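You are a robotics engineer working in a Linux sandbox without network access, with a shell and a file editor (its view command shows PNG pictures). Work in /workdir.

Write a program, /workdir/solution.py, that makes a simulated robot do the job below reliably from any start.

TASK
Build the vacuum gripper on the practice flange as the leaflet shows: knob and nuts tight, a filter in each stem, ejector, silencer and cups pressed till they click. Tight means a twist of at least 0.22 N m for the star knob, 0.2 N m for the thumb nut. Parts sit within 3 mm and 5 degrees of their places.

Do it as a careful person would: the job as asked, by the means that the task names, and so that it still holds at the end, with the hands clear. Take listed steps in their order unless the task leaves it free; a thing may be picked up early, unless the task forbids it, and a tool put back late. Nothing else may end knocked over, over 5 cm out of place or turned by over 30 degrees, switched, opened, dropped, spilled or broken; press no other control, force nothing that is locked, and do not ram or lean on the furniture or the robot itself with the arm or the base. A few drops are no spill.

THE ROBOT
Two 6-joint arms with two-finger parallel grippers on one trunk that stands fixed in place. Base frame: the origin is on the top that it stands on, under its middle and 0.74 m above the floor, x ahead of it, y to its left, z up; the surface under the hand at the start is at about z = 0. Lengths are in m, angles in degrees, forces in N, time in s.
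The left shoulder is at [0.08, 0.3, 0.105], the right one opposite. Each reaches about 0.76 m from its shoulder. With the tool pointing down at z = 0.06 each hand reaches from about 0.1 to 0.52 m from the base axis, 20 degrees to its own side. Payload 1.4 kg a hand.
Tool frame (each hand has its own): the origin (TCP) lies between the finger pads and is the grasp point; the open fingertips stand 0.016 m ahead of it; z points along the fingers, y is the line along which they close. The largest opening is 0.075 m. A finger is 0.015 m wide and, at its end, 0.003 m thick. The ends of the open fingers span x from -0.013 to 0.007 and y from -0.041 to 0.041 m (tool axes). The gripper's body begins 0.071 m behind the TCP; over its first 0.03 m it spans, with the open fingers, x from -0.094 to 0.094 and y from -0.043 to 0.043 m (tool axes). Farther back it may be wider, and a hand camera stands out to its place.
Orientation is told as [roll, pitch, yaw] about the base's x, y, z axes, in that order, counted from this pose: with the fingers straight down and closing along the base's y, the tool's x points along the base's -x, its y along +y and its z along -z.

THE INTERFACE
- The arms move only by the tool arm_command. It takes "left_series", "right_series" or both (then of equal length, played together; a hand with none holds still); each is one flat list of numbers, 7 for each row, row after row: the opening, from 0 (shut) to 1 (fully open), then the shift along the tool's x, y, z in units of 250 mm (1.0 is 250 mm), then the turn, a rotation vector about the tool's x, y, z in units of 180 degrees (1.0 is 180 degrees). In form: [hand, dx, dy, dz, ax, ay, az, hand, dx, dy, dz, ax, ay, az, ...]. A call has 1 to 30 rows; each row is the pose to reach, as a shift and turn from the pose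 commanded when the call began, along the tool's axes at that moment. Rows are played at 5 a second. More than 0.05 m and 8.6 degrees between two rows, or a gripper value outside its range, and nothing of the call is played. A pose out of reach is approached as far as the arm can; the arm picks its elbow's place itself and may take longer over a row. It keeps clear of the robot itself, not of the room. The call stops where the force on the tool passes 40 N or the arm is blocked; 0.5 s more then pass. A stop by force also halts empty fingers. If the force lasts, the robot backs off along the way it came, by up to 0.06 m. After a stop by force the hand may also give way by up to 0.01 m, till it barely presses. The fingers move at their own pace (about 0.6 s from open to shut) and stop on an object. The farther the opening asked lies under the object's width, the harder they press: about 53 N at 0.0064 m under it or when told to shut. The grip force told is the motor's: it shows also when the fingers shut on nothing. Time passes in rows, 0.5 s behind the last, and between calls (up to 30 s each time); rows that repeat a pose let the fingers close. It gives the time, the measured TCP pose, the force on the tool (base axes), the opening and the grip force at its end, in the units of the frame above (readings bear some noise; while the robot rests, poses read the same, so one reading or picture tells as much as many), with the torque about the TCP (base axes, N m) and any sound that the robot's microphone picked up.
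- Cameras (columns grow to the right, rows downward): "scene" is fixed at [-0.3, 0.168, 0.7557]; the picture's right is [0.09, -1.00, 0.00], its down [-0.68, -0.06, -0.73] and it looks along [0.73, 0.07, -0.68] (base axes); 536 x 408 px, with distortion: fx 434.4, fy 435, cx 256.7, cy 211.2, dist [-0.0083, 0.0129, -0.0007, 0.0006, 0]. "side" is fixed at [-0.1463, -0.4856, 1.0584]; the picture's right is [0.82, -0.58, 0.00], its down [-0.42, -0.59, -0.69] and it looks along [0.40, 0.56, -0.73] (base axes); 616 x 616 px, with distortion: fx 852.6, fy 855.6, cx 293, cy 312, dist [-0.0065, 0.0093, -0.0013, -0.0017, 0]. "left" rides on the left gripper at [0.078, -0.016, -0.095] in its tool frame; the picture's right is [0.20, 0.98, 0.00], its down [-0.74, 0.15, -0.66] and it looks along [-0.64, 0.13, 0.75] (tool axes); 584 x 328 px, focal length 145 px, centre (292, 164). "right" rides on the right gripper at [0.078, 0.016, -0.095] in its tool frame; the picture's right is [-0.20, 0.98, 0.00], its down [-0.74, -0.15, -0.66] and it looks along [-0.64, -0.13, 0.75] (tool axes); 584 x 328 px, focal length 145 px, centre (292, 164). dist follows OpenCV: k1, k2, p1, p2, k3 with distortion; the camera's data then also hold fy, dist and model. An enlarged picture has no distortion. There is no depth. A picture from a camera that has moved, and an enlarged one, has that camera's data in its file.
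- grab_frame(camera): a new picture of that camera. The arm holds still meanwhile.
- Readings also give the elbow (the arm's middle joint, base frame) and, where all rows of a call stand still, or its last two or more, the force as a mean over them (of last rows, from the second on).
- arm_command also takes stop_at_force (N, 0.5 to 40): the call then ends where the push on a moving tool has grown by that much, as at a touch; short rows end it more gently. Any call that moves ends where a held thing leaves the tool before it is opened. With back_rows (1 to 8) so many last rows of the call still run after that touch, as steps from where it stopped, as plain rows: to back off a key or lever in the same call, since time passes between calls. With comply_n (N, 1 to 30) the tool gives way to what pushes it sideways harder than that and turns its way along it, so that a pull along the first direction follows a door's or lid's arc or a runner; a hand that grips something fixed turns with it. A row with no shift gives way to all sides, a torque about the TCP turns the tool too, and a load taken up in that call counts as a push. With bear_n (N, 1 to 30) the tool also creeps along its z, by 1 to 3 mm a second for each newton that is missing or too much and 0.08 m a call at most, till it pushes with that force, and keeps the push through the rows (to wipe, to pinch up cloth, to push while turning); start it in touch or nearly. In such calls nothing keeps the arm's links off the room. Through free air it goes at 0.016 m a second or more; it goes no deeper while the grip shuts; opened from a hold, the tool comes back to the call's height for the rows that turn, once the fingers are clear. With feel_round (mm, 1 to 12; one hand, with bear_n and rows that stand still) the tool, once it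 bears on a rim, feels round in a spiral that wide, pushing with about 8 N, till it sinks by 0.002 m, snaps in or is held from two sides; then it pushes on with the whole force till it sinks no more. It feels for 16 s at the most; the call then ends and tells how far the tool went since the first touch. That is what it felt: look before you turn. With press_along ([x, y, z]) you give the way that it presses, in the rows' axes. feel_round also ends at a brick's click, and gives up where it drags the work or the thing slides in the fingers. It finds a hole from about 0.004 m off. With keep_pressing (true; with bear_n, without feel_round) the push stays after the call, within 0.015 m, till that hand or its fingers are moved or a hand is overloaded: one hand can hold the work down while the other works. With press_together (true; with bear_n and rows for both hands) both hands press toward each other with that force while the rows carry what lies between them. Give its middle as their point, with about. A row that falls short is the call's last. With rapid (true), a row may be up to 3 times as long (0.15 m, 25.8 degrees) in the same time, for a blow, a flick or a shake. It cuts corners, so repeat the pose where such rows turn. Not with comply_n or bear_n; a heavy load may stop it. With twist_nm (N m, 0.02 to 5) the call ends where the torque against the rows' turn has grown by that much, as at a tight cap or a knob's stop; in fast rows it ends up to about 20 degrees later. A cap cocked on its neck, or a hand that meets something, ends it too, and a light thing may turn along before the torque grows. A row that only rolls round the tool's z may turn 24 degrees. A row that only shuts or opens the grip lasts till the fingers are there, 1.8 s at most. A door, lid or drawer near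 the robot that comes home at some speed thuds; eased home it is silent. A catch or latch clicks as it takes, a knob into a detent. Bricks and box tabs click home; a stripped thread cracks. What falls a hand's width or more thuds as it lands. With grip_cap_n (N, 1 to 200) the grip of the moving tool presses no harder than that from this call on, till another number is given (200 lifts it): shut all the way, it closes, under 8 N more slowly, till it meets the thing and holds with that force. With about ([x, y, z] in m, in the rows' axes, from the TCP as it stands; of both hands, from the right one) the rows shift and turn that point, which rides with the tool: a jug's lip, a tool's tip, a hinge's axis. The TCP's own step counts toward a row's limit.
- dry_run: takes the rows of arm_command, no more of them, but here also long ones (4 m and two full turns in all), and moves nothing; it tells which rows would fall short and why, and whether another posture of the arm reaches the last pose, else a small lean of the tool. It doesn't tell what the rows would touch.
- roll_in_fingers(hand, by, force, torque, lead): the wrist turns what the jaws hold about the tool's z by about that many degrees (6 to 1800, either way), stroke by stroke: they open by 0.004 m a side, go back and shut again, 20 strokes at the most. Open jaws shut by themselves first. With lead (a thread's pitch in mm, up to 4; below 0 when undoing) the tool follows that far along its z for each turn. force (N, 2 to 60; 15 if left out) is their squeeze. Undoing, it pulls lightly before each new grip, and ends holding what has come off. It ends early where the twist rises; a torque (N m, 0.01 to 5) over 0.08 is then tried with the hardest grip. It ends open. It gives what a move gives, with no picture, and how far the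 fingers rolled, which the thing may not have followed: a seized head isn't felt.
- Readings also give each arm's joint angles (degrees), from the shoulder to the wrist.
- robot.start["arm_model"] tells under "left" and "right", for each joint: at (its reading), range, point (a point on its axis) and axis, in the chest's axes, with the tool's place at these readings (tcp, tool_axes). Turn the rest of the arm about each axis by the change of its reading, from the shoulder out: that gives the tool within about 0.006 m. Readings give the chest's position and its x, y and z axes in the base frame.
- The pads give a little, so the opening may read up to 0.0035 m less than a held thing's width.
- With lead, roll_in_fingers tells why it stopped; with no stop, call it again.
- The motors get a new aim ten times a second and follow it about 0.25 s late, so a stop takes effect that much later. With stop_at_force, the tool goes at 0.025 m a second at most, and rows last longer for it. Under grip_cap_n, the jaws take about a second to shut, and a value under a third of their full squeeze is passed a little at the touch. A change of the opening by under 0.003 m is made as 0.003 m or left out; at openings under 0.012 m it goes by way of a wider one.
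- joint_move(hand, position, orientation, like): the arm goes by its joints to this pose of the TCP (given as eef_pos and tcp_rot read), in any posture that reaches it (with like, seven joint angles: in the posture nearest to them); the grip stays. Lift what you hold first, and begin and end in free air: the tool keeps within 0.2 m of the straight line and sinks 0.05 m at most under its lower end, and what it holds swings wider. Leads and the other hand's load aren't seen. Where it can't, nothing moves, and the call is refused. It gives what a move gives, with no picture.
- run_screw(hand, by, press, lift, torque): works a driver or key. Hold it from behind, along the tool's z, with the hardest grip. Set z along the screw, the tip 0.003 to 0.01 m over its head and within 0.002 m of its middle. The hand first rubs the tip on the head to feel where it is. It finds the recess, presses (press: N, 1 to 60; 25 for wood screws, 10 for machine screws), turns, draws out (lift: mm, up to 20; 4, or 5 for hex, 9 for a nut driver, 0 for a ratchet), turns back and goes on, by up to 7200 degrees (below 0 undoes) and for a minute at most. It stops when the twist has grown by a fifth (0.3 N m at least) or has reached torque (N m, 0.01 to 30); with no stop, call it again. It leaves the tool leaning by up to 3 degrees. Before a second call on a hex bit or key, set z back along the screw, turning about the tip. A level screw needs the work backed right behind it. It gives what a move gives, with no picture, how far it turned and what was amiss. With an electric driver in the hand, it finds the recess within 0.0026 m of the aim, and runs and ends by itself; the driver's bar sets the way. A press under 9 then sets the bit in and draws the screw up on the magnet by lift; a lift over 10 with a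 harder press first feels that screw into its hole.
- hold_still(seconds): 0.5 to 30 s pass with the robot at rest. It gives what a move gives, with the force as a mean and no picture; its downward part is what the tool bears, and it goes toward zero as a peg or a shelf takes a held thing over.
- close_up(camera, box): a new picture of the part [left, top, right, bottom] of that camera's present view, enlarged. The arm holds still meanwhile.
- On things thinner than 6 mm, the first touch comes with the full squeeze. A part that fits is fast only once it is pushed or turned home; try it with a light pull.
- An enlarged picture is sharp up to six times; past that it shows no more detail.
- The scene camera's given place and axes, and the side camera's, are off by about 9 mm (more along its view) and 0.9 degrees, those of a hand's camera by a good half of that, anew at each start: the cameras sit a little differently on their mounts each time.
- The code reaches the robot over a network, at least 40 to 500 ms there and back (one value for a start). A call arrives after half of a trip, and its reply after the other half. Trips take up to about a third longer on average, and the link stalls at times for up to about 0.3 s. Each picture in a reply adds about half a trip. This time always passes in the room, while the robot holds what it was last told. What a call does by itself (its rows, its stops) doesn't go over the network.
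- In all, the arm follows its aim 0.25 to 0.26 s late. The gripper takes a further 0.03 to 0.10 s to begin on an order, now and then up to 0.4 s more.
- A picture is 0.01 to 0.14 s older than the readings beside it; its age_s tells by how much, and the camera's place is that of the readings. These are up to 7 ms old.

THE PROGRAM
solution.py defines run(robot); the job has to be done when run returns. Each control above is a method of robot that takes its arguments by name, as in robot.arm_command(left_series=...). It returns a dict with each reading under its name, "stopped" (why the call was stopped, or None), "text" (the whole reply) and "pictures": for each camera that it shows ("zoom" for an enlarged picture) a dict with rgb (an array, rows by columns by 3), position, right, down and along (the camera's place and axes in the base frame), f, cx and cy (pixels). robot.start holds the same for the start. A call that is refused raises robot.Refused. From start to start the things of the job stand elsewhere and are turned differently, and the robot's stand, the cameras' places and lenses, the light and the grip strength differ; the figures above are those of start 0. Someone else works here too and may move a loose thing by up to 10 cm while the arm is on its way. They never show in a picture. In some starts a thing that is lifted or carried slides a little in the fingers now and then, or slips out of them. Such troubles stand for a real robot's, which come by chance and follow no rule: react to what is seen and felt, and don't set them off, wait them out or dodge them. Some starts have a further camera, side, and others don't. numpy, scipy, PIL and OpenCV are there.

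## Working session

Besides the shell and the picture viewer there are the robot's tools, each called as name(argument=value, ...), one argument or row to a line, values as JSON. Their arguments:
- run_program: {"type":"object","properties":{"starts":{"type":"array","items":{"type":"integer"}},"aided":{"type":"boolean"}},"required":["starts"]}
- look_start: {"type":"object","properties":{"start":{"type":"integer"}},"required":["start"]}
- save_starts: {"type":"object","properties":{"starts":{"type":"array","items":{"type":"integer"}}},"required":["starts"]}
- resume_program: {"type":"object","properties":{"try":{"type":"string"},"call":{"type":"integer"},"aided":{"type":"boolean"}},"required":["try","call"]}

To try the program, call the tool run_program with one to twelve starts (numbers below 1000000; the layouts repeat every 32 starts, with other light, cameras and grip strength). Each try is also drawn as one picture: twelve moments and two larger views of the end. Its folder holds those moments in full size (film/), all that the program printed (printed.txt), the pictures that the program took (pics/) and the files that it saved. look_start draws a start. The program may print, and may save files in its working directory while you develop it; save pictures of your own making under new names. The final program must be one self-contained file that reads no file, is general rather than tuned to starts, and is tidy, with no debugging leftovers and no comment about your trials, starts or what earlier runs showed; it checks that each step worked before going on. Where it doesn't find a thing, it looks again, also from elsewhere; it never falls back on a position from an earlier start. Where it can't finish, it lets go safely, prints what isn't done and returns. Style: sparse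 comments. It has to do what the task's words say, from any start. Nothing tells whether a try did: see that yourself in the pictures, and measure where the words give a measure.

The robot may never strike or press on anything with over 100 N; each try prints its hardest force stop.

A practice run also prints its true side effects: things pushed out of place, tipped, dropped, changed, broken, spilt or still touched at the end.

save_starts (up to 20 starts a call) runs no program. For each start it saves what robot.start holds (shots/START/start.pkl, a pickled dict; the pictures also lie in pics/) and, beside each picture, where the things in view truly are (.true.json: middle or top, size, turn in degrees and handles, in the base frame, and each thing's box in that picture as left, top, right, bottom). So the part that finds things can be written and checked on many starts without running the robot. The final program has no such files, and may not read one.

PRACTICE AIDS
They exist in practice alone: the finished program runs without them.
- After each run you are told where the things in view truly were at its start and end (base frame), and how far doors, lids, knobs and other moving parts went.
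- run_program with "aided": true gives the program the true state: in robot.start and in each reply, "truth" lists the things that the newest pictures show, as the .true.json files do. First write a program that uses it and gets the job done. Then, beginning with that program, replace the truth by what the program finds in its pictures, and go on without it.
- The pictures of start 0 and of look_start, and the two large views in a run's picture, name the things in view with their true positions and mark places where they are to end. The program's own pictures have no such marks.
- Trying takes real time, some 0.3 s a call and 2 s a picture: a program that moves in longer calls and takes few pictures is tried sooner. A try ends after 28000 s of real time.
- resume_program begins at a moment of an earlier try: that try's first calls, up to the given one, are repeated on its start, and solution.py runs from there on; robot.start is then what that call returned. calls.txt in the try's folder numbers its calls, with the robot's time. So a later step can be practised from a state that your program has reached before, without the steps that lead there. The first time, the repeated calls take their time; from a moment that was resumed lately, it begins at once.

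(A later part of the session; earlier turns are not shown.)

```bash
cd /workdir && ls && cat b.sh && wc -l src/*.py && cat src/kin.py src/shapes.py
```

```text
__pycache__
_all.py
all.sh
b.sh
build.sh
cal.py
cal0.pkl
calls.py
devlib.py
dumps
err0.pkl
found.pkl
last.sh
lay.pkl
lay.py
leaf.pkl
leaf.py
leaf2.py
mont.py
old
pics
refine.py
replay.py
rp.py
runs
shots
sim.py
solution.py
src
start0
study.py
study2.py
study3.py
t.py
t2.py
tfind.py
top.py
v
w0.pkl
world0.py
#!/bin/bash
cd /workdir/src; cat $(for n in kin shapes vision world room arm find plan skills job dbg "$@"; do echo $n.py; done) > ../solution.py; python3 -m py_compile ../solution.py
  251 src/arm.py
   92 src/dbg.py
  123 src/find.py
  226 src/job.py
  158 src/kin.py
  170 src/plan.py
  150 src/room.py
  163 src/shapes.py
  288 src/skills.py
  271 src/vision.py
  204 src/world.py
 2096 total
import collections
import contextlib
import itertools
import math

import cv2
import numpy as np
from scipy.spatial.transform import Rotation

DOWN = np.diag([-1.0, 1.0, -1.0])
UP = np.array([0.0, 0.0, 1.0])


class Trouble(Exception):
    pass


# ---------------------------------------------------------------- poses and the arm's geometry

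def rot(v):
    return cv2.Rodrigues(np.array(v, float))[0]


def rotvec(R):
    return Rotation.from_matrix(R).as_rotvec()


def rx(a):
    c, s = math.cos(a), math.sin(a)
    return np.array([[1, 0, 0], [0, c, -s], [0, s, c]])


def ry(a):
    c, s = math.cos(a), math.sin(a)
    return np.array([[c, 0, s], [0, 1, 0], [-s, 0, c]])


def rz(a):
    c, s = math.cos(a), math.sin(a)
    return np.array([[c, -s, 0], [s, c, 0], [0, 0, 1]])


def pose(p=(0, 0, 0), R=None):
    T = np.eye(4)
    T[:3, 3] = p
    if R is not None:
        T[:3, :3] = R
    return T


def inv(T):
    return pose(-T[:3, :3].T @ T[:3, 3], T[:3, :3].T)


def apply(T, P):
    return np.asarray(P, float) @ T[:3, :3].T + T[:3, 3]


def unit(v):
    return np.asarray(v, float) / np.linalg.norm(v)


def wrap(a):
    return (a + math.pi) % (2 * math.pi) - math.pi


def rpy_to_R(rpy):
    return Rotation.from_euler('xyz', rpy, degrees=True).as_matrix() @ DOWN


def yaw_of(T):
    return math.atan2(T[1, 0], T[0, 0])


def lean_of(T):
    return math.acos(max(-1.0, min(1.0, T[2, 2])))


def raised(T, height):
    return pose(T[:3, 3] + height * UP, T[:3, :3])


def nudged(T, x, pivot=None):
    """A pose shifted by x[:3] and turned by x[3:] about the pivot, both in base axes."""
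    pivot = T[:3, 3] if pivot is None else pivot
    R = rot(x[3:6])
    return pose(pivot + x[:3] + R @ (T[:3, 3] - pivot), R @ T[:3, :3])


def gap(A, B):
    return np.r_[B[:3, 3] - A[:3, 3], rotvec(B[:3, :3] @ A[:3, :3].T)]


def between(A, B, share):
    return nudged(A, share * gap(A, B))


def tool_axes(heading, tilt):
    """Fingers closing level, leaning by tilt from straight down toward the heading."""
    return rz(heading) @ ry(-tilt) @ DOWN


# Joint vector: turn, shoulder, elbow, wrist pitch, wrist yaw, roll; radians, the same sense on both arms.
SIDE = {'left': 1, 'right': -1}
UPPER, FORE, FORE_BEND = 0.264, 0.25224, math.atan2(0.06, 0.245)
WRIST, HAND, CRANK = 0.074, 0.1663, 0.044
LOW = np.radians([-148, -88, 16, -88, -88, -118])
HIGH = np.radians([148, 118, 175, 88, 88, 118])


def foot(hand):
    return np.array([0.06, 0.3 * SIDE[hand], 0.105])


def joints_of(hand, angles):
    a, s = np.radians(angles), SIDE[hand]
    return np.array([-s * a[0], a[1], a[3], a[4], s * (a[5] - math.pi / 2), s * a[6]])


def chain(hand, q):
    """Points on the six joint axes, the axes, and the tool's pose."""
    R1 = rz(q[0])
    shoulder = foot(hand) + 0.02 * R1[:, 0]
    elbow = shoulder + UPPER * (R1 @ ry(q[1]))[:, 2]
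    wrist = elbow + FORE * (R1 @ ry(q[1] + q[2] - FORE_BEND))[:, 2]
    R4 = R1 @ ry(q[1] + q[2] + q[3])
    cross = wrist + WRIST * R4[:, 2]
    R5 = R4 @ rx(-q[4])
    R6 = R5 @ rz(-q[5])
    T = pose(cross + R6 @ [CRANK, 0, HAND], R6)
    points = np.array([foot(hand), shoulder, elbow, wrist, cross, cross])
    axes = np.array([UP, R1[:, 1], R1[:, 1], R1[:, 1], -R4[:, 0], -R5[:, 2]])
    return points, axes, T


def forward(hand, q):
    return chain(hand, q)[2]


def inverse(hand, T):
    """Joint vector for a tool pose (limits unchecked), or None if it lies too far."""
    R = T[:3, :3]
    c = T[:3, 3] - R @ [CRANK, 0, HAND] - foot(hand)
    q0 = math.atan2(c[1], c[0])
    L = rz(-q0) @ R
    q4 = math.asin(max(-1.0, min(1.0, L[1, 2])))
    pitch = math.atan2(L[0, 2], L[2, 2]) % (2 * math.pi)
    E = (ry(pitch) @ rx(-q4)).T @ L
    q5 = -math.atan2(E[1, 0], E[0, 0])
    r = math.hypot(c[0], c[1]) - 0.02 - WRIST * math.sin(pitch)
    h = c[2] - WRIST * math.cos(pitch)
    cos = (r * r + h * h - UPPER ** 2 - FORE ** 2) / (2 * UPPER * FORE)
    if abs(cos) > 1:
        return None
    bend = math.acos(cos)
    q1 = math.atan2(r, h) - math.atan2(FORE * math.sin(bend), UPPER + FORE * math.cos(bend))
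    q2 = bend + FORE_BEND
    return np.array([q0, q1, q2, pitch - q1 - q2, q4, q5])


# ---------------------------------------------------------------- shapes of the parts (mm in, metres kept)

MM = 0.001
STEP = 1.6 * MM


def circle(x, y, z, r, step=STEP):
    a = np.linspace(0, 2 * math.pi, max(20, int(2 * math.pi * r / step)), endpoint=False)
    c, s = np.cos(a), np.sin(a)
    return np.stack([x + r * c, y + r * s, z + 0 * a], 1), np.stack([-s, c, 0 * a], 1)


def segment(a, b, step=STEP):
    a, b = np.asarray(a, float), np.asarray(b, float)
    n = max(1, int(np.linalg.norm(b - a) / step))
    return a + np.outer((np.arange(n) + 0.5) / n, b - a), np.tile(unit(b - a), (n, 1))


def joined(curves):
    return tuple(np.concatenate(column) for column in zip(*curves))


class Round:
    """An upright turned piece, given as (radius, height) pairs from below."""

    def __init__(self, cue, profile, at=(0, 0)):
        self.cue = cue
        self.r, self.z = np.array(profile, float).T * MM
        self.x, self.y = np.array(at, float) * MM
        self.z0, self.z1 = self.z[0], self.z[-1]
        self.centre = np.array([self.x, self.y, (self.z0 + self.z1) / 2])
        self.corner = self.r.max()
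        self.half = np.full(2, self.corner)
        self.size = math.hypot(self.corner, (self.z1 - self.z0) / 2)
        self.rims = [circle(self.x, self.y, z, r) for r, z in zip(self.r, self.z)]
        self.outline = joined(self.rims)

    def inside(self, P):
        return np.hypot(P[..., 0] - self.x, P[..., 1] - self.y) < np.interp(P[..., 2], self.z, self.r)

    def edges(self, eye):
        curves = list(self.rims)
        away, bearing = math.hypot(eye[0] - self.x, eye[1] - self.y), math.atan2(eye[1] - self.y, eye[0] - self.x)
        for r0, z0, r1, z1 in zip(self.r, self.z, self.r[1:], self.z[1:]):
            reach = r0 + (r1 - r0) * (eye[2] - z0) / (z1 - z0)
            if z1 - z0 > 2.5 * MM and abs(reach) < away:
                for sign in (-1, 1):
                    a = bearing + sign * math.acos(reach / away)
                    c, s = math.cos(a), math.sin(a)
                    curves.append(segment([self.x + r0 * c, self.y + r0 * s, z0], [self.x + r1 * c, self.y + r1 * s, z1]))
        return joined(curves)


class Slab:
    """A level plate with rounded corners."""

    def __init__(self, cue, length, width, z0, z1, corner=0.0, at=(0, 0), step=2.5):
        self.cue = cue
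        self.half = np.array([length, width]) * MM / 2
        self.z0, self.z1, self.corner = z0 * MM, z1 * MM, corner * MM
        self.centre = np.array([*at, (z0 + z1) / 2]) * MM
        self.size = math.hypot(*self.half, (self.z1 - self.z0) / 2)
        (a, b), (c, d) = self.half, self.half - self.corner
        curves = []
        for z in (self.z0, self.z1):
            for s in (-1, 1):
                curves += [segment([-c, s * b, z], [c, s * b, z], step * MM), segment([s * a, -d, z], [s * a, d, z], step * MM)]
            if corner > 2:
                P, T = circle(0, 0, z, self.corner)
                curves.append((P + np.sign(P) * [c, d, 0], T))
        P, T = joined(curves)
        self.outline = P + [*self.centre[:2], 0], T

    def inside(self, P):
        d = np.maximum(np.abs(P[..., :2] - self.centre[:2]) - self.half + self.corner, 0)
        return np.hypot(d[..., 0], d[..., 1]) <= self.corner

    def edges(self, eye):
        return self.outline


class Wedge:
    """A piece of oblong section, given as rows (z, x0, x1, y0, y1)."""

    def __init__(self, cue, rows):
        self.cue = cue
        self.z, *self.sides = np.array(rows, float).T * MM
        self.z0, self.z1 = self.z[0], self.z[-1]
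        x0, x1, y0, y1 = self.sides
        ribs = np.array([np.stack([x, y, self.z], 1) for x, y in ((x0, y0), (x1, y0), (x1, y1), (x0, y1))])
        self.centre = (ribs.min((0, 1)) + ribs.max((0, 1))) / 2
        self.size = np.linalg.norm(ribs - self.centre, axis=2).max()
        self.outline = joined([segment(a, b, MM) for rib in ribs for a, b in zip(rib, rib[1:])]
                              + [segment(ribs[k - 1, -1], ribs[k, -1], 0.3 * MM) for k in range(4)])

    def inside(self, P):
        x0, x1, y0, y1 = (np.interp(P[..., 2], self.z, side) for side in self.sides)
        return (P[..., 0] > x0) & (P[..., 0] < x1) & (P[..., 1] > y0) & (P[..., 1] < y1)

    def edges(self, eye):
        return self.outline


class Shape:
    """Solid pieces, and marks: level circles (cue of their inside, x, y, z, radius)."""

    def __init__(self, solids, marks=()):
        self.solids = solids
        self.bottom, self.top = min(s.z0 for s in solids), max(s.z1 for s in solids)
        self.points = np.vstack([s.outline[0][::5] for s in solids])
        self.radius = np.hypot(self.points[:, 0], self.points[:, 1]).max()
        self.marks = []
        for cue, *place in marks:
            x, y, z, r = np.array(place, float) * MM
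            P, T = circle(x, y, z, r)
            self.marks.append((cue, P, T, np.cross(T, UP)))


CORNERS = [(i, j) for i in (-1, 1) for j in (-1, 1)]
STEM_AT, STUD_AT, PORT_AT = (87, 50), 87, 45
FLANGE_TOP, FRAME_THICK, COLLAR, KEEPER_THICK, TRAY_TOP, REST_TOP = 42, 16, 4, 8, 14, 12

FINGER = [(-68, -94, 6.5, 2.5, 25), (-50, -94, 6.5, 2.5, 23), (-38, -58.5, 6.5, 2.1, 16.2), (-17.6, -35.5, 6.5, 0.75, 7.5),
          (12, -7.4, 6.5, -0.1, 2.05), (13, -6.4, 5.5, -0.1, 1.9)]


def finger(sign):
    rows = [(z, x0, x1, *sorted((sign * y0, sign * y1))) for z, x0, x1, y0, y1 in FINGER]
    return Shape([Wedge(None, rows[:3]), Wedge('dark', rows[2:4]), Wedge('dark', rows[3:])])


# Each part's origin is the middle of the face that it rests on once built in.
SHAPES = {
    'finger+': finger(1), 'finger-': finger(-1),
    'palm': Shape([Slab(None, 106, 92, -89, -61, 0, (-44, 0)), Round(None, [(29, -165), (29, -89)], (-44, 0))]),
    'flange': Shape(
        [Slab('dark', 129.4, 99.5, 0, 7.8), Round('light', [(34, 7.8), (34, 20.6), (28, 31)]),
         Round('any', [(31.5, 34.3), (31.5, 42)]), Round('any', [(4, 42), (4, 71.4), (3.2, 72.2)]),
         Round('any', [(3, 42), (3, 52), (1.5, 54)], (0, -16))],
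        [('light', 54.2 * i, 39.2 * j, 10.2, 4.4) for i, j in CORNERS] + [('any', 0, 0, 42, 31.5)]),
    'frame': Shape(
        [Slab('blue', 150, 48, 0, 16)] + [Slab('blue', 34, 136, 0, 16, 8, (s * STUD_AT, 0)) for s in (-1, 1)]
        + [Round('any', [(3, 16), (3, 39.2), (2.3, 40)], (s * STUD_AT, 0)) for s in (-1, 1)],
        [('hole', i * STEM_AT[0], j * STEM_AT[1], 16, 8.2) for i, j in CORNERS]
        + [('yellow', -PORT_AT, 0, 16.1, 13), ('blue', -PORT_AT, 0, 16.1, 6.2), ('red', PORT_AT, 0, 16.1, 15),
           ('blue', PORT_AT, 0, 16.1, 8.2), ('hole', 0, 0, 16, 4.3), ('hole', 0, -16, 16, 3.3)]),
    'keeper': Shape([Slab('dark', 33.8, 135.7, 0, 8, 6)], [('any', 0, s * STEM_AT[1], 8, 11.4) for s in (-1, 1)] + [('hole', 0, 0, 8, 3.3)]),
    'tray': Shape([Slab('wood', 240, 100, 0, 14, step=4)]),
    'plinth': Shape([Slab(None, 74, 204, 0, 12, step=10)]),
    'leaflet': Shape([Slab(None, 428, 305, -200, 0, step=50)]),
    'wall': Shape([Slab(None, 3000, 200, 0, 1200, step=200)]),
    'stem': Shape([Round(None, [(8, -10), (8, 0)]), Round('any', [(14, 0), (14, 4)]), Round('any', [(11, 4), (11, 38.8), (9.9, 40)])],
                  [('hole', 0, 0, 39.3, 6.35), ('any', 0, 0, 4, 14)]),
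    'filter': Shape([Round('white', [(6, 0), (6, 23.4), (5.3, 24)])]),
    'silencer': Shape([Round(None, [(6, -10), (6, 0)]), Round('yellow', [(9, 0), (9, 29.8), (7, 32)])]),
    'ejector': Shape([Round(None, [(8, -10), (8, 0)]), Round('red', [(11, 0), (11, 29.3), (9, 31.5)]),
                      Round('dark', [(6.4, 31.5), (6.4, 36.8), (5.4, 37.8)])]),
    'knob': Shape([Round('dark', [(10, 0), (10, 6)]), Round('dark', [(17.1, 6), (17.1, 16)])], [('hole', 0, 0, 16, 4.3)]),
    'nut': Shape([Round('yellow', [(8.1, 0), (8.1, 6)]), Round('yellow', [(12.1, 6), (12.6, 7), (12.6, 15), (12.1, 16)])], [('hole', 0, 0, 16, 3.3)]),
    'cup': Shape([Round('green', [(14.9, 0), (14.9, 12), (19, 16.5), (20, 18.5), (19.8, 20.5), (13.5, 26.5), (21.5, 34.5), (21.5, 35)])]),
}
```

```bash
cd /workdir && cat src/vision.py src/world.py
```

```text
# ---------------------------------------------------------------- fitting shapes to pictures

# Weights on red, green and blue under which a thing reads higher than what lies around it; the colours come first,
# and the last two may read higher or lower.
CUES = {'blue': (-1, 0, 1), 'green': (-0.5, 1, -0.5), 'yellow': (0.5, 0.5, -1), 'wood': (1.2, 0, -1.2), 'red': (1, -1, 0),
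        'dark': (-0.33, -0.33, -0.33), 'hole': (-0.4, -0.4, -0.6), 'light': (0.33, 0.33, 0.33), 'white': (0.2, 0.2, 0.8),
        'any': (0.33, 0.33, 0.33)}
CUE_NAMES = list(CUES)
DARK, WHITE, ANY = (CUE_NAMES.index(name) for name in ('dark', 'white', 'any'))


class Body:
    """A shape at a pose."""

    def __init__(self, kind, T):
        self.kind, self.T, self.shape = kind, T, SHAPES[kind]

    def pieces(self):
        return [apply(self.T, s.outline[0]) for s in self.shape.solids]


def table_white(rgb):
    px = rgb.reshape(-1, 3)[::7].astype(float)
    level = px.mean(1)
    px = px[(np.ptp(px, axis=1) < 0.25 * level) & (level > 0.55 * np.percentile(level, 90))]
    return np.median(px, axis=0)


class View:
    def __init__(self, picture, white=None):
        self.rgb = picture['rgb']
        self.h, self.w = self.rgb.shape[:2]
        self.f = np.array([picture['f'], picture.get('fy') or picture['f']], float)
        self.c = np.array([picture['cx'], picture['cy']], float) - 0.5
        dist = picture.get('dist')
        if dist is not None and np.any(dist):
            K = np.array([[self.f[0], 0, self.c[0]], [0, self.f[1], self.c[1]], [0, 0, 1]])
            self.rgb = cv2.undistort(self.rgb, K, np.array(dist, float))
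        u, _, v = np.linalg.svd(np.array([picture['right'], picture['down'], picture['along']], float).T)
        self.T = pose(picture['position'], u @ v)
        self.white = table_white(self.rgb) if white is None else white
        self.image = (self.rgb / self.white).astype(np.float32)
        self.blocked = np.zeros((self.h, self.w), bool)
        self.slopes = {}

    def pixels(self, C):
        return C[..., :2] / np.maximum(C[..., 2:], 1e-3) * self.f + self.c

    def project(self, P):
        return self.pixels(apply(inv(self.T), P))

    def rays(self, uv):
        d = (np.asarray(uv, float) - self.c) / self.f
        return np.concatenate([d, np.ones_like(d[..., :1])], -1) @ self.T[:3, :3].T

    def on_level(self, uv, z):
        d = self.rays(uv)
        return self.T[:3, 3] + d * ((z - self.T[2, 3]) / np.minimum(d[..., 2:], -1e-3))

    def free(self, uv, margin=2):
        u, v = uv[..., 0], uv[..., 1]
        ok = (u > margin) & (v > margin) & (u < self.w - 1 - margin) & (v < self.h - 1 - margin)
        return ok & ~self.blocked[np.clip(v, 0, self.h - 1).astype(int), np.clip(u, 0, self.w - 1).astype(int)]

    def outlines(self, groups):
        """A mask of the convex outlines of groups of points."""
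        mask, back = np.zeros((self.h, self.w), np.uint8), inv(self.T)
        for points in groups:
            C = apply(back, points)
            C = C[C[:, 2] > 0.02]
            if len(C) > 2:
                cv2.fillConvexPoly(mask, cv2.convexHull(np.clip(self.pixels(C), -3e4, 3e4).round().astype(np.int32)), 1)
        return mask > 0

    def slope(self, cue, blur):
        """Gradient of a cue, scaled so that a sharp step reads as its height."""
        if (cue, blur) not in self.slopes:
            g = cv2.GaussianBlur(self.image @ np.float32(CUES[CUE_NAMES[cue]]), (0, 0), blur)
            k = 2.5 * math.hypot(blur, 1.0) / 8
            self.slopes[cue, blur] = np.dstack([cv2.Sobel(g, -1, 1, 0), cv2.Sobel(g, -1, 0, 1)]) * k
        return self.slopes[cue, blur]

    def falls(self, uv, normal, cues, blur):
        """How much each sample's cue falls along its normal; uv is samples by trials by 2."""
        out = np.zeros(uv.shape[:2], np.float32)
        for cue in np.unique(cues):
            pick = cues == cue
            g = cv2.remap(self.slope(cue, blur), uv[pick].astype(np.float32), None, cv2.INTER_LINEAR)
            n = normal[pick][:, None, :].astype(np.float32)
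            along = -(g[..., 0] * n[..., 0] + g[..., 1] * n[..., 1])
            across = np.abs(g[..., 0] * n[..., 1] - g[..., 1] * n[..., 0])
            out[pick] = np.maximum((np.abs(along) if cue >= WHITE else along) - 0.7 * across, 0)
        return out


def first_hits(things, eye, dirs):
    """For rays eye + t * dirs: t of the first solid met, and a number for its thing and cue."""
    depth, owner = np.full(len(dirs), np.inf), np.full(len(dirs), -1)
    steps = np.linspace(0.002, 0.998, 24)
    for k, thing in enumerate(things):
        back = inv(thing.T)
        e, D = apply(back, eye), dirs @ back[:3, :3].T
        dd = (D * D).sum(1)
        for solid in thing.shape.solids:
            mid = D @ (solid.centre - e) / dd
            half = solid.size ** 2 - ((e + D * mid[:, None] - solid.centre) ** 2).sum(1)
            near = np.flatnonzero((half > 0) & (mid > 0))
            if not len(near):
                continue
            d, half, mid = D[near], np.sqrt(half[near] / dd[near]), mid[near]
            dz = np.where(np.abs(d[:, 2]) < 1e-6, 1e-6, d[:, 2])
            ta, tb = (solid.z0 - e[2]) / dz, (solid.z1 - e[2]) / dz
            lo, hi = np.maximum(np.minimum(ta, tb), mid - half), np.minimum(np.maximum(ta, tb), mid + half)
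            t = lo[:, None] + (hi - lo)[:, None] * steps
            t = np.where(solid.inside(e + d[:, None] * t[..., None]) & (hi > lo)[:, None], t, np.inf).min(1)
            nearer = t < depth[near]
            depth[near[nearer]] = t[nearer]
            owner[near[nearer]] = 16 * k + (CUE_NAMES.index(solid.cue) if solid.cue else 15)
    return depth, owner


def visible_edges(view, thing, scene, most=500):
    """The thing's edges that the view shows: points in its own frame, outward normals in the picture, cues."""
    things = [thing] + [t for t in scene if t is not thing]
    eye, to_camera = view.T[:3, 3], inv(view.T) @ thing.T
    own_eye = apply(inv(thing.T), eye)
    parts = [(s.cue, *s.edges(own_eye), None) for s in thing.shape.solids if s.cue] + thing.shape.marks
    P, T = joined([p[1:3] for p in parts])
    cues = np.concatenate([np.full(len(p[1]), CUE_NAMES.index(p[0])) for p in parts])
    out = np.concatenate([np.zeros_like(p[1]) if p[3] is None else p[3] for p in parts])
    C = apply(to_camera, P)
    uv = view.pixels(C)
    keep = (C[:, 2] > 0.02) & view.free(uv)
    P, T, cues, out, C, uv = (a[keep] for a in (P, T, cues, out, C, uv))
    if not len(P):
        return P, uv, cues
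    along = view.pixels(apply(to_camera, P + 1e-4 * T)) - uv
    normal = along[:, ::-1] * [1, -1] / (np.linalg.norm(along, axis=1, keepdims=True) + 1e-9)
    side = normal * (0.45 * MM * view.f[0] / C[:, 2:])
    depth, owner = first_hits(things, eye, view.rays(np.concatenate([uv - side, uv + side])))
    depth, owner = depth.reshape(2, -1), owner.reshape(2, -1)
    is_mark = out.any(1)
    mine = owner == cues
    grain = 5 * MM * C[:, 2] / np.linalg.norm(C, axis=1)
    behind = np.where(mine[0], depth[1], depth[0]) > C[:, 2] - 0.3 * grain
    front = np.where(mine[0], depth[0], depth[1]) > C[:, 2] - 2 * grain
    beyond = np.where(mine[0], owner[1], owner[0])
    beyond = np.where(beyond < 0, 15, beyond % 16)
    outline = (mine[0] != mine[1]) & behind & front & ((beyond != cues) | (cues == ANY))
    keep = np.where(is_mark, (depth.min(0) > C[:, 2] - 0.5 * grain) & (own_eye[2] > P[:, 2]), outline)
    outward = ((view.pixels(apply(to_camera, P + 1e-4 * out)) - uv) * normal).sum(1) > 0
    borrow = ~is_mark & np.isin(cues, (DARK, WHITE)) & (beyond < DARK)
    normal = normal * np.where(np.where(is_mark, outward, mine[0]) != borrow, 1, -1)[:, None]
    cues = np.where(borrow, beyond, cues)
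    keep = np.flatnonzero(keep)
    if len(keep) > most:
        keep = keep[np.linspace(0, len(keep) - 1, most).astype(int)]
    return P[keep], normal[keep], cues[keep]


def pixel_motion(view, P):
    """Pixels of world points and their change with the points' places."""
    C = apply(inv(view.T), P)
    A = np.zeros((len(P), 2, 3))
    A[:, 0, 0], A[:, 1, 1] = view.f[0] / C[:, 2], view.f[1] / C[:, 2]
    A[:, :, 2] = -view.f * C[:, :2] / C[:, 2:] ** 2
    return view.pixels(C), A @ view.T[:3, :3].T


def twist_motion(A, arms):
    return np.concatenate([A, np.cross(arms[:, None, :], A)], 2)


def strength(fall):
    fall = np.maximum(fall - 0.02, 0)
    return fall / (fall + 0.08)


def search(view, uv, normal, cues, J, trials=1500):
    """The change x (unit normal prior) whose pixel shifts J x put the most samples on edges."""
    rng = np.random.default_rng(0)
    if len(uv) > 260:
        pick = np.linspace(0, len(uv) - 1, 260).astype(int)
        uv, normal, cues, J = uv[pick], normal[pick], cues[pick], J[pick]
    _, gain, axes = np.linalg.svd(J.reshape(-1, J.shape[2]) / math.sqrt(len(J)), full_matrices=False)
    X = rng.normal(size=(trials, len(gain))) * np.where(np.arange(len(gain)) < 2, 1.3, 0.8) @ axes
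    X[0] = 0
    blur = min([b for b in (1, 1.5, 2, 3, 4, 6) if b > gain[0] / 8] + [8])
    while True:
        moved = uv[:, None] + np.moveaxis(J @ X.T, 2, 1)
        score = strength(view.falls(moved, normal, cues, blur)).mean(0) - 0.004 * (X * X).sum(1)
        best = X[np.argsort(-score)[:12]]
        if blur == 1 and len(X) < trials:
            return best[0]
        scatter = np.minimum(1.0 * blur / np.maximum(gain, 1e-6), 0.5)
        X = np.repeat(best, 40, 0) + (rng.normal(size=(480, len(gain))) * scatter) @ axes
        X[::40] = best
        blur = max([b for b in (1.5, 2, 3, 4, 6) if b < 0.7 * blur] + [1])


def settle(view, uv, normal, cues, J, x, pulls):
    """Robust least squares from the change x on: the new x, its covariance, and which samples lie on edges."""
    offsets = np.arange(-5, 5.01, 0.5)
    fall = view.falls(uv[:, None] + normal[:, None] * offsets[:, None], normal, cues, 1)
    a, b, c = fall[:, :-2], fall[:, 1:-1], fall[:, 2:]
    peak = np.where((b >= a) & (b > c) & (b > 0.35 * fall.max(1, keepdims=True)), strength(b), 0)
    where = offsets[1:-1] + 0.25 * (a - c) / np.minimum(a - 2 * b + c, -1e-6)
    N = (normal[:, :, None] * J).sum(1)
    share = min(1.0, 60 / len(uv))
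    step = np.zeros(len(x))
    rows = np.arange(len(uv))
    for width in (2.5, 2.0, 1.5, 1.2, 1.0, 1.0):
        like = peak / (1 + ((where - (N @ step)[:, None]) / width) ** 2) ** 2
        k = like.argmax(1)
        weight, target = like[rows, k] * pulls, np.where(like[rows, k] > 0, where[rows, k], 0)
        H = N.T @ (N * (weight * share / 0.5 ** 2)[:, None]) + np.eye(len(x))
        step = np.linalg.solve(H, N.T @ (weight * share / 0.5 ** 2 * target) - x)
    found = (peak[rows, k] > 0.25) & (np.abs(target - N @ step) < 1.5)
    return x + step, np.linalg.inv(H), found


class Fit:
    """Moves bodies by spread @ x (six rows each: shift and turn; x is unit normal) till their edges meet the picture's.
    A body's support is the share of its visible edges that were found; bodies with little support don't pull."""

    def __init__(self, view, bodies, spread, others=(), wide=True):
        self.view, self.bodies, scene = view, bodies, list(bodies) + list(others)
        self.spreads = spread.reshape(len(bodies), 6, -1)
        self.starts = [b.T for b in bodies]
        self.x, self.cov = np.zeros(spread.shape[1]), np.eye(spread.shape[1])
        self.support, self.count = np.zeros(len(bodies)), np.zeros(len(bodies), int)
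        pulls = np.ones(len(bodies))
        for turn in range(3):
            if turn < 2:
                self.edges = [visible_edges(view, b, scene) for b in bodies]
            uv, normal, cues, J, whose = self.samples()
            if len(uv) < 8:
                return
            if turn == 0 and wide:
                self.place(search(view, uv, normal, cues, J))
                continue
            x, self.cov, self.found = settle(view, uv, normal, cues, J, self.x, pulls[whose])
            self.place(x)
            self.count = np.bincount(whose, minlength=len(bodies))
            self.support = np.bincount(whose, self.found, len(bodies)) / np.maximum(self.count, 1)
            pulls = self.support > 0.25

    def sound(self):
        pulls = self.support > 0.25
        found = self.support[pulls] @ self.count[pulls]
        return found >= max(20, 0.55 * self.count[pulls].sum(), 0.25 * self.count.sum())

    def place(self, x):
        self.x = x
        for body, start, spread in zip(self.bodies, self.starts, self.spreads):
            body.T = nudged(start, spread @ x)

    def samples(self):
        out = []
        for k, (body, spread, (P, normal, cues)) in enumerate(zip(self.bodies, self.spreads, self.edges)):
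            P = apply(body.T, P)
            uv, A = pixel_motion(self.view, P)
            out.append((uv, normal, cues, twist_motion(A, P - body.T[:3, 3]) @ spread, np.full(len(P), k)))
        return joined(out)


def spread(xy=0.0, z=0.0, tilt=0.0, yaw=0.0):
    """Spread of a pose, from mm and degrees."""
    return np.diag([xy * MM, xy * MM, z * MM, *np.radians([tilt, tilt, yaw])])


# ---------------------------------------------------------------- one Kalman filter over arms, cameras and things

class Node:
    """A pose, local to a parent's; its six error terms are a shift and a turn in the parent's axes."""
    size = 6

    def __init__(self, local, parent=None):
        self.local, self.parent = local, parent

    @property
    def T(self):
        return self.local if self.parent is None else self.parent.T @ self.local

    @property
    def p(self):
        return self.T[:3, 3]

    def motion(self, n, at):
        """Shift (of the point at) and turn of this node for each term of the state."""
        J = np.zeros((6, n)) if self.parent is None else self.parent.motion(n, at)
        R = np.eye(3) if self.parent is None else self.parent.T[:3, :3]
        J[:, self.terms] = np.hstack([np.vstack([R, 0 * R]), turns(R.T, at - self.p)])
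        return J

    def correct(self, x):
        self.local = nudged(self.local, x)


def turns(axes, arms):
    return np.hstack([np.cross(axes, arms), axes]).T


class Thing(Node):
    def __init__(self, kind, local, parent=None):
        super().__init__(local, parent)
        self.kind, self.shape = kind, SHAPES[kind]

    def body(self):
        return Body(self.kind, self.T)


class Camera(Node):
    def __init__(self, name, picture, parent=None):
        self.name, self.lens = name, View(picture)
        self.mount = self.lens.T if parent is None else inv(parent.read) @ self.lens.T
        super().__init__(self.mount, parent)

    def box(self, points, most):
        """The part of the picture that holds the points, enlarged so many times at most."""
        lens = self.lens
        size = np.array([lens.w, lens.h])
        uv = np.clip(lens.pixels(apply(inv(self.T), points)), 0, size)
        extent = size * np.clip((np.ptp(uv, axis=0) / size).max(), 1 / most, 1)
        corner = np.clip((uv.min(0) + uv.max(0) - extent) / 2, 0, size - extent)
        return [int(round(v)) for v in (*corner, *(corner + extent))]


MID = np.radians([0, 45, 80, 45, 0, 0])
STRAIGHTEST = math.radians(30)
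MASSES = np.array([[0, 0, 0, 0], [1, 0.8, 0.4, 0.7], [0, 1.4, 0.7, 1.2], [0, 0, 2.4, 4.2], [0, 0, 0, 10], [0, 0, 0, 0]])
WOBBLE = np.diag(spread(0.9, 0.8, 0.2, 0.2))


class Tool(Node):
    """The true tool pose. Terms: a shift that the joints make up, the base's lean, the joints' offsets,
    gains and sags, and a wobble that fades as the arm moves."""
    size = 30
    prior = np.concatenate([np.diag(spread(3.5, 3.5, 0.8, 0.6)), np.radians([1.0, 1.0, 1.2, 2.5, 1.8, 2]), np.full(6, 0.004),
                            np.radians([0, 0.7, 0.7, 0.7, 0.5, 0]), WOBBLE])

    def __init__(self, hand, read, q):
        super().__init__(None)
        self.hand, self.values = hand, np.zeros(self.size)
        self.set_reading(read, q)

    def first_spread(self):
        """Whatever the joints' errors, the tool starts within millimetres of its reading."""
        S = np.diag(self.prior)
        S[:3, 3:24] -= self.own_motion(self.p)[:3, 3:24] * self.prior[3:24]
        return S

    def joint_terms(self, q):
        points, axes, T = chain(self.hand, q)
        J = turns(axes, T[:3, 3] - points)
        shift = np.linalg.solve(J.T @ J + 0.011 ** 2 * np.eye(6), J.T[:, :3])
        arms = MASSES @ np.vstack([points[2:5], apply(T, [-CRANK, 0, -0.1])]) - MASSES.sum(1)[:, None] * points
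        sag = arms[:, 0] * axes[:, 1] - arms[:, 1] * axes[:, 0]
        return np.hstack([shift, np.zeros((6, 3)), np.eye(6), np.diag(q - MID), np.diag(sag)])

    def true_joints(self, q):
        return q + self.joint_terms(q) @ self.values[:24]

    def model(self, q):
        T = forward(self.hand, self.true_joints(q))
        return nudged(nudged(T, np.r_[0, 0, 0, self.values[3:6]], foot(self.hand)), self.values[24:])

    def set_reading(self, read, q):
        self.read, self.q = read, q
        self.local = self.model(q) @ inv(forward(self.hand, q)) @ read

    def joints_for(self, T):
        """The joint readings at which the tool truly has this pose, or None."""
        goal = inverse(self.hand, nudged(nudged(T, -self.values[24:]), np.r_[0, 0, 0, -self.values[3:6]], foot(self.hand)))
        if goal is None or goal[2] < STRAIGHTEST:
            return None
        q = goal + max(0, 0.8 - goal[2]) * np.array([0, -0.5, 1, -0.5, 0, 0])
        for _ in range(12):
            miss = goal - self.true_joints(q)
            q = q + miss
            if np.abs(miss).max() < 3e-4:
                return q
        return None

    def own_motion(self, at):
        points, axes, _ = chain(self.hand, self.true_joints(self.q))
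        J = turns(axes, at - points) @ self.joint_terms(self.q)
        J[:, 3:6] = turns(np.eye(3), at - foot(self.hand))
        return np.hstack([J, np.eye(6)[:, :3], turns(np.eye(3), at - self.p)])

    def motion(self, n, at):
        J = np.zeros((6, n))
        J[:, self.terms] = self.own_motion(at)
        return J

    def correct(self, x):
        self.values = self.values + x
        self.set_reading(self.read, self.q)


class Belief:
    def __init__(self):
        self.nodes, self.P = [], np.zeros((0, 0))

    def add(self, node, spread):
        n = len(self.P)
        node.terms = slice(n, n + node.size)
        self.nodes.append(node)
        self.P = np.pad(self.P, (0, node.size))
        self.loosen(node, spread)
        return node

    def loosen(self, node, spread):
        self.P[node.terms, node.terms] += spread @ spread.T

    def remove(self, node):
        keep = np.r_[:node.terms.start, node.terms.stop:len(self.P)]
        self.P, self.nodes = self.P[np.ix_(keep, keep)], [n for n in self.nodes if n is not node]
        for later in self.nodes:
            if later.terms.start > node.terms.start:
                later.terms = slice(later.terms.start - node.size, later.terms.stop - node.size)

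    def sighted(self, node, camera, oblong):
        """A new node on the table was placed by a camera's picture, so it shares that camera's errors."""
        J, sight = camera.motion(len(self.P), node.p), node.p - camera.p
        A = np.eye(len(self.P))
        A[node.terms] += np.vstack([J[:3] - np.outer(sight / sight[2], J[2]), 0 * J[:2], oblong * J[5]])
        self.P = A @ self.P @ A.T

    def attach(self, node, parent, local, spread):
        node.parent, node.local = parent, local
        self.P[node.terms], self.P[:, node.terms] = 0, 0
        self.loosen(node, spread)

    def moved(self, tool, read, q):
        way = np.abs(q - tool.q) @ [0.45, 0.45, 0.35, 0.2, 0.15, 0.08]
        keep = math.exp(-way / 0.25 - 0.03 * min(1.0, way / 0.002))
        wobble = slice(tool.terms.stop - 6, tool.terms.stop)
        self.P[wobble] *= keep
        self.P[:, wobble] *= keep
        self.P[wobble, wobble] += np.diag((1 - keep ** 2) * WOBBLE ** 2)
        tool.values[-6:] *= keep
        tool.set_reading(read, q)

    def relative(self, node, other):
        n = len(self.P)
        return node.motion(n, node.p) - other.motion(n, node.p)

    def doubt(self, node, other):
        """How far, at one sigma, a node's place may be off as seen from another."""
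        J = self.relative(node, other)[:3]
        return math.sqrt(np.linalg.eigvalsh(J @ self.P @ J.T)[-1])

    def fit(self, view, things, others, wide):
        """Fits things to a view within the present doubt; the result can then be accepted."""
        camera = view.camera
        view.T = camera.T
        J = np.vstack([self.relative(t, camera) for t in things])
        C = J @ self.P @ J.T
        for k, thing in enumerate(things):
            sight = np.r_[thing.p - camera.p, 0, 0, 0]
            floor = spread(0.08, 0.08, 0.1, 0.05)
            C[6 * k:6 * k + 6, 6 * k:6 * k + 6] += floor @ floor + np.outer(sight, sight) * 0.002 ** 2
        root = np.linalg.cholesky(C)
        fit = Fit(view, [t.body() for t in things], root, others, wide)
        fit.gain = np.linalg.solve(root, J @ self.P).T
        return fit

    def accept(self, fit):
        x = fit.gain @ fit.x
        self.P = self.P - fit.gain @ (np.eye(len(fit.x)) - fit.cov) @ fit.gain.T
        for node in self.nodes:
            node.correct(x[node.terms])
```

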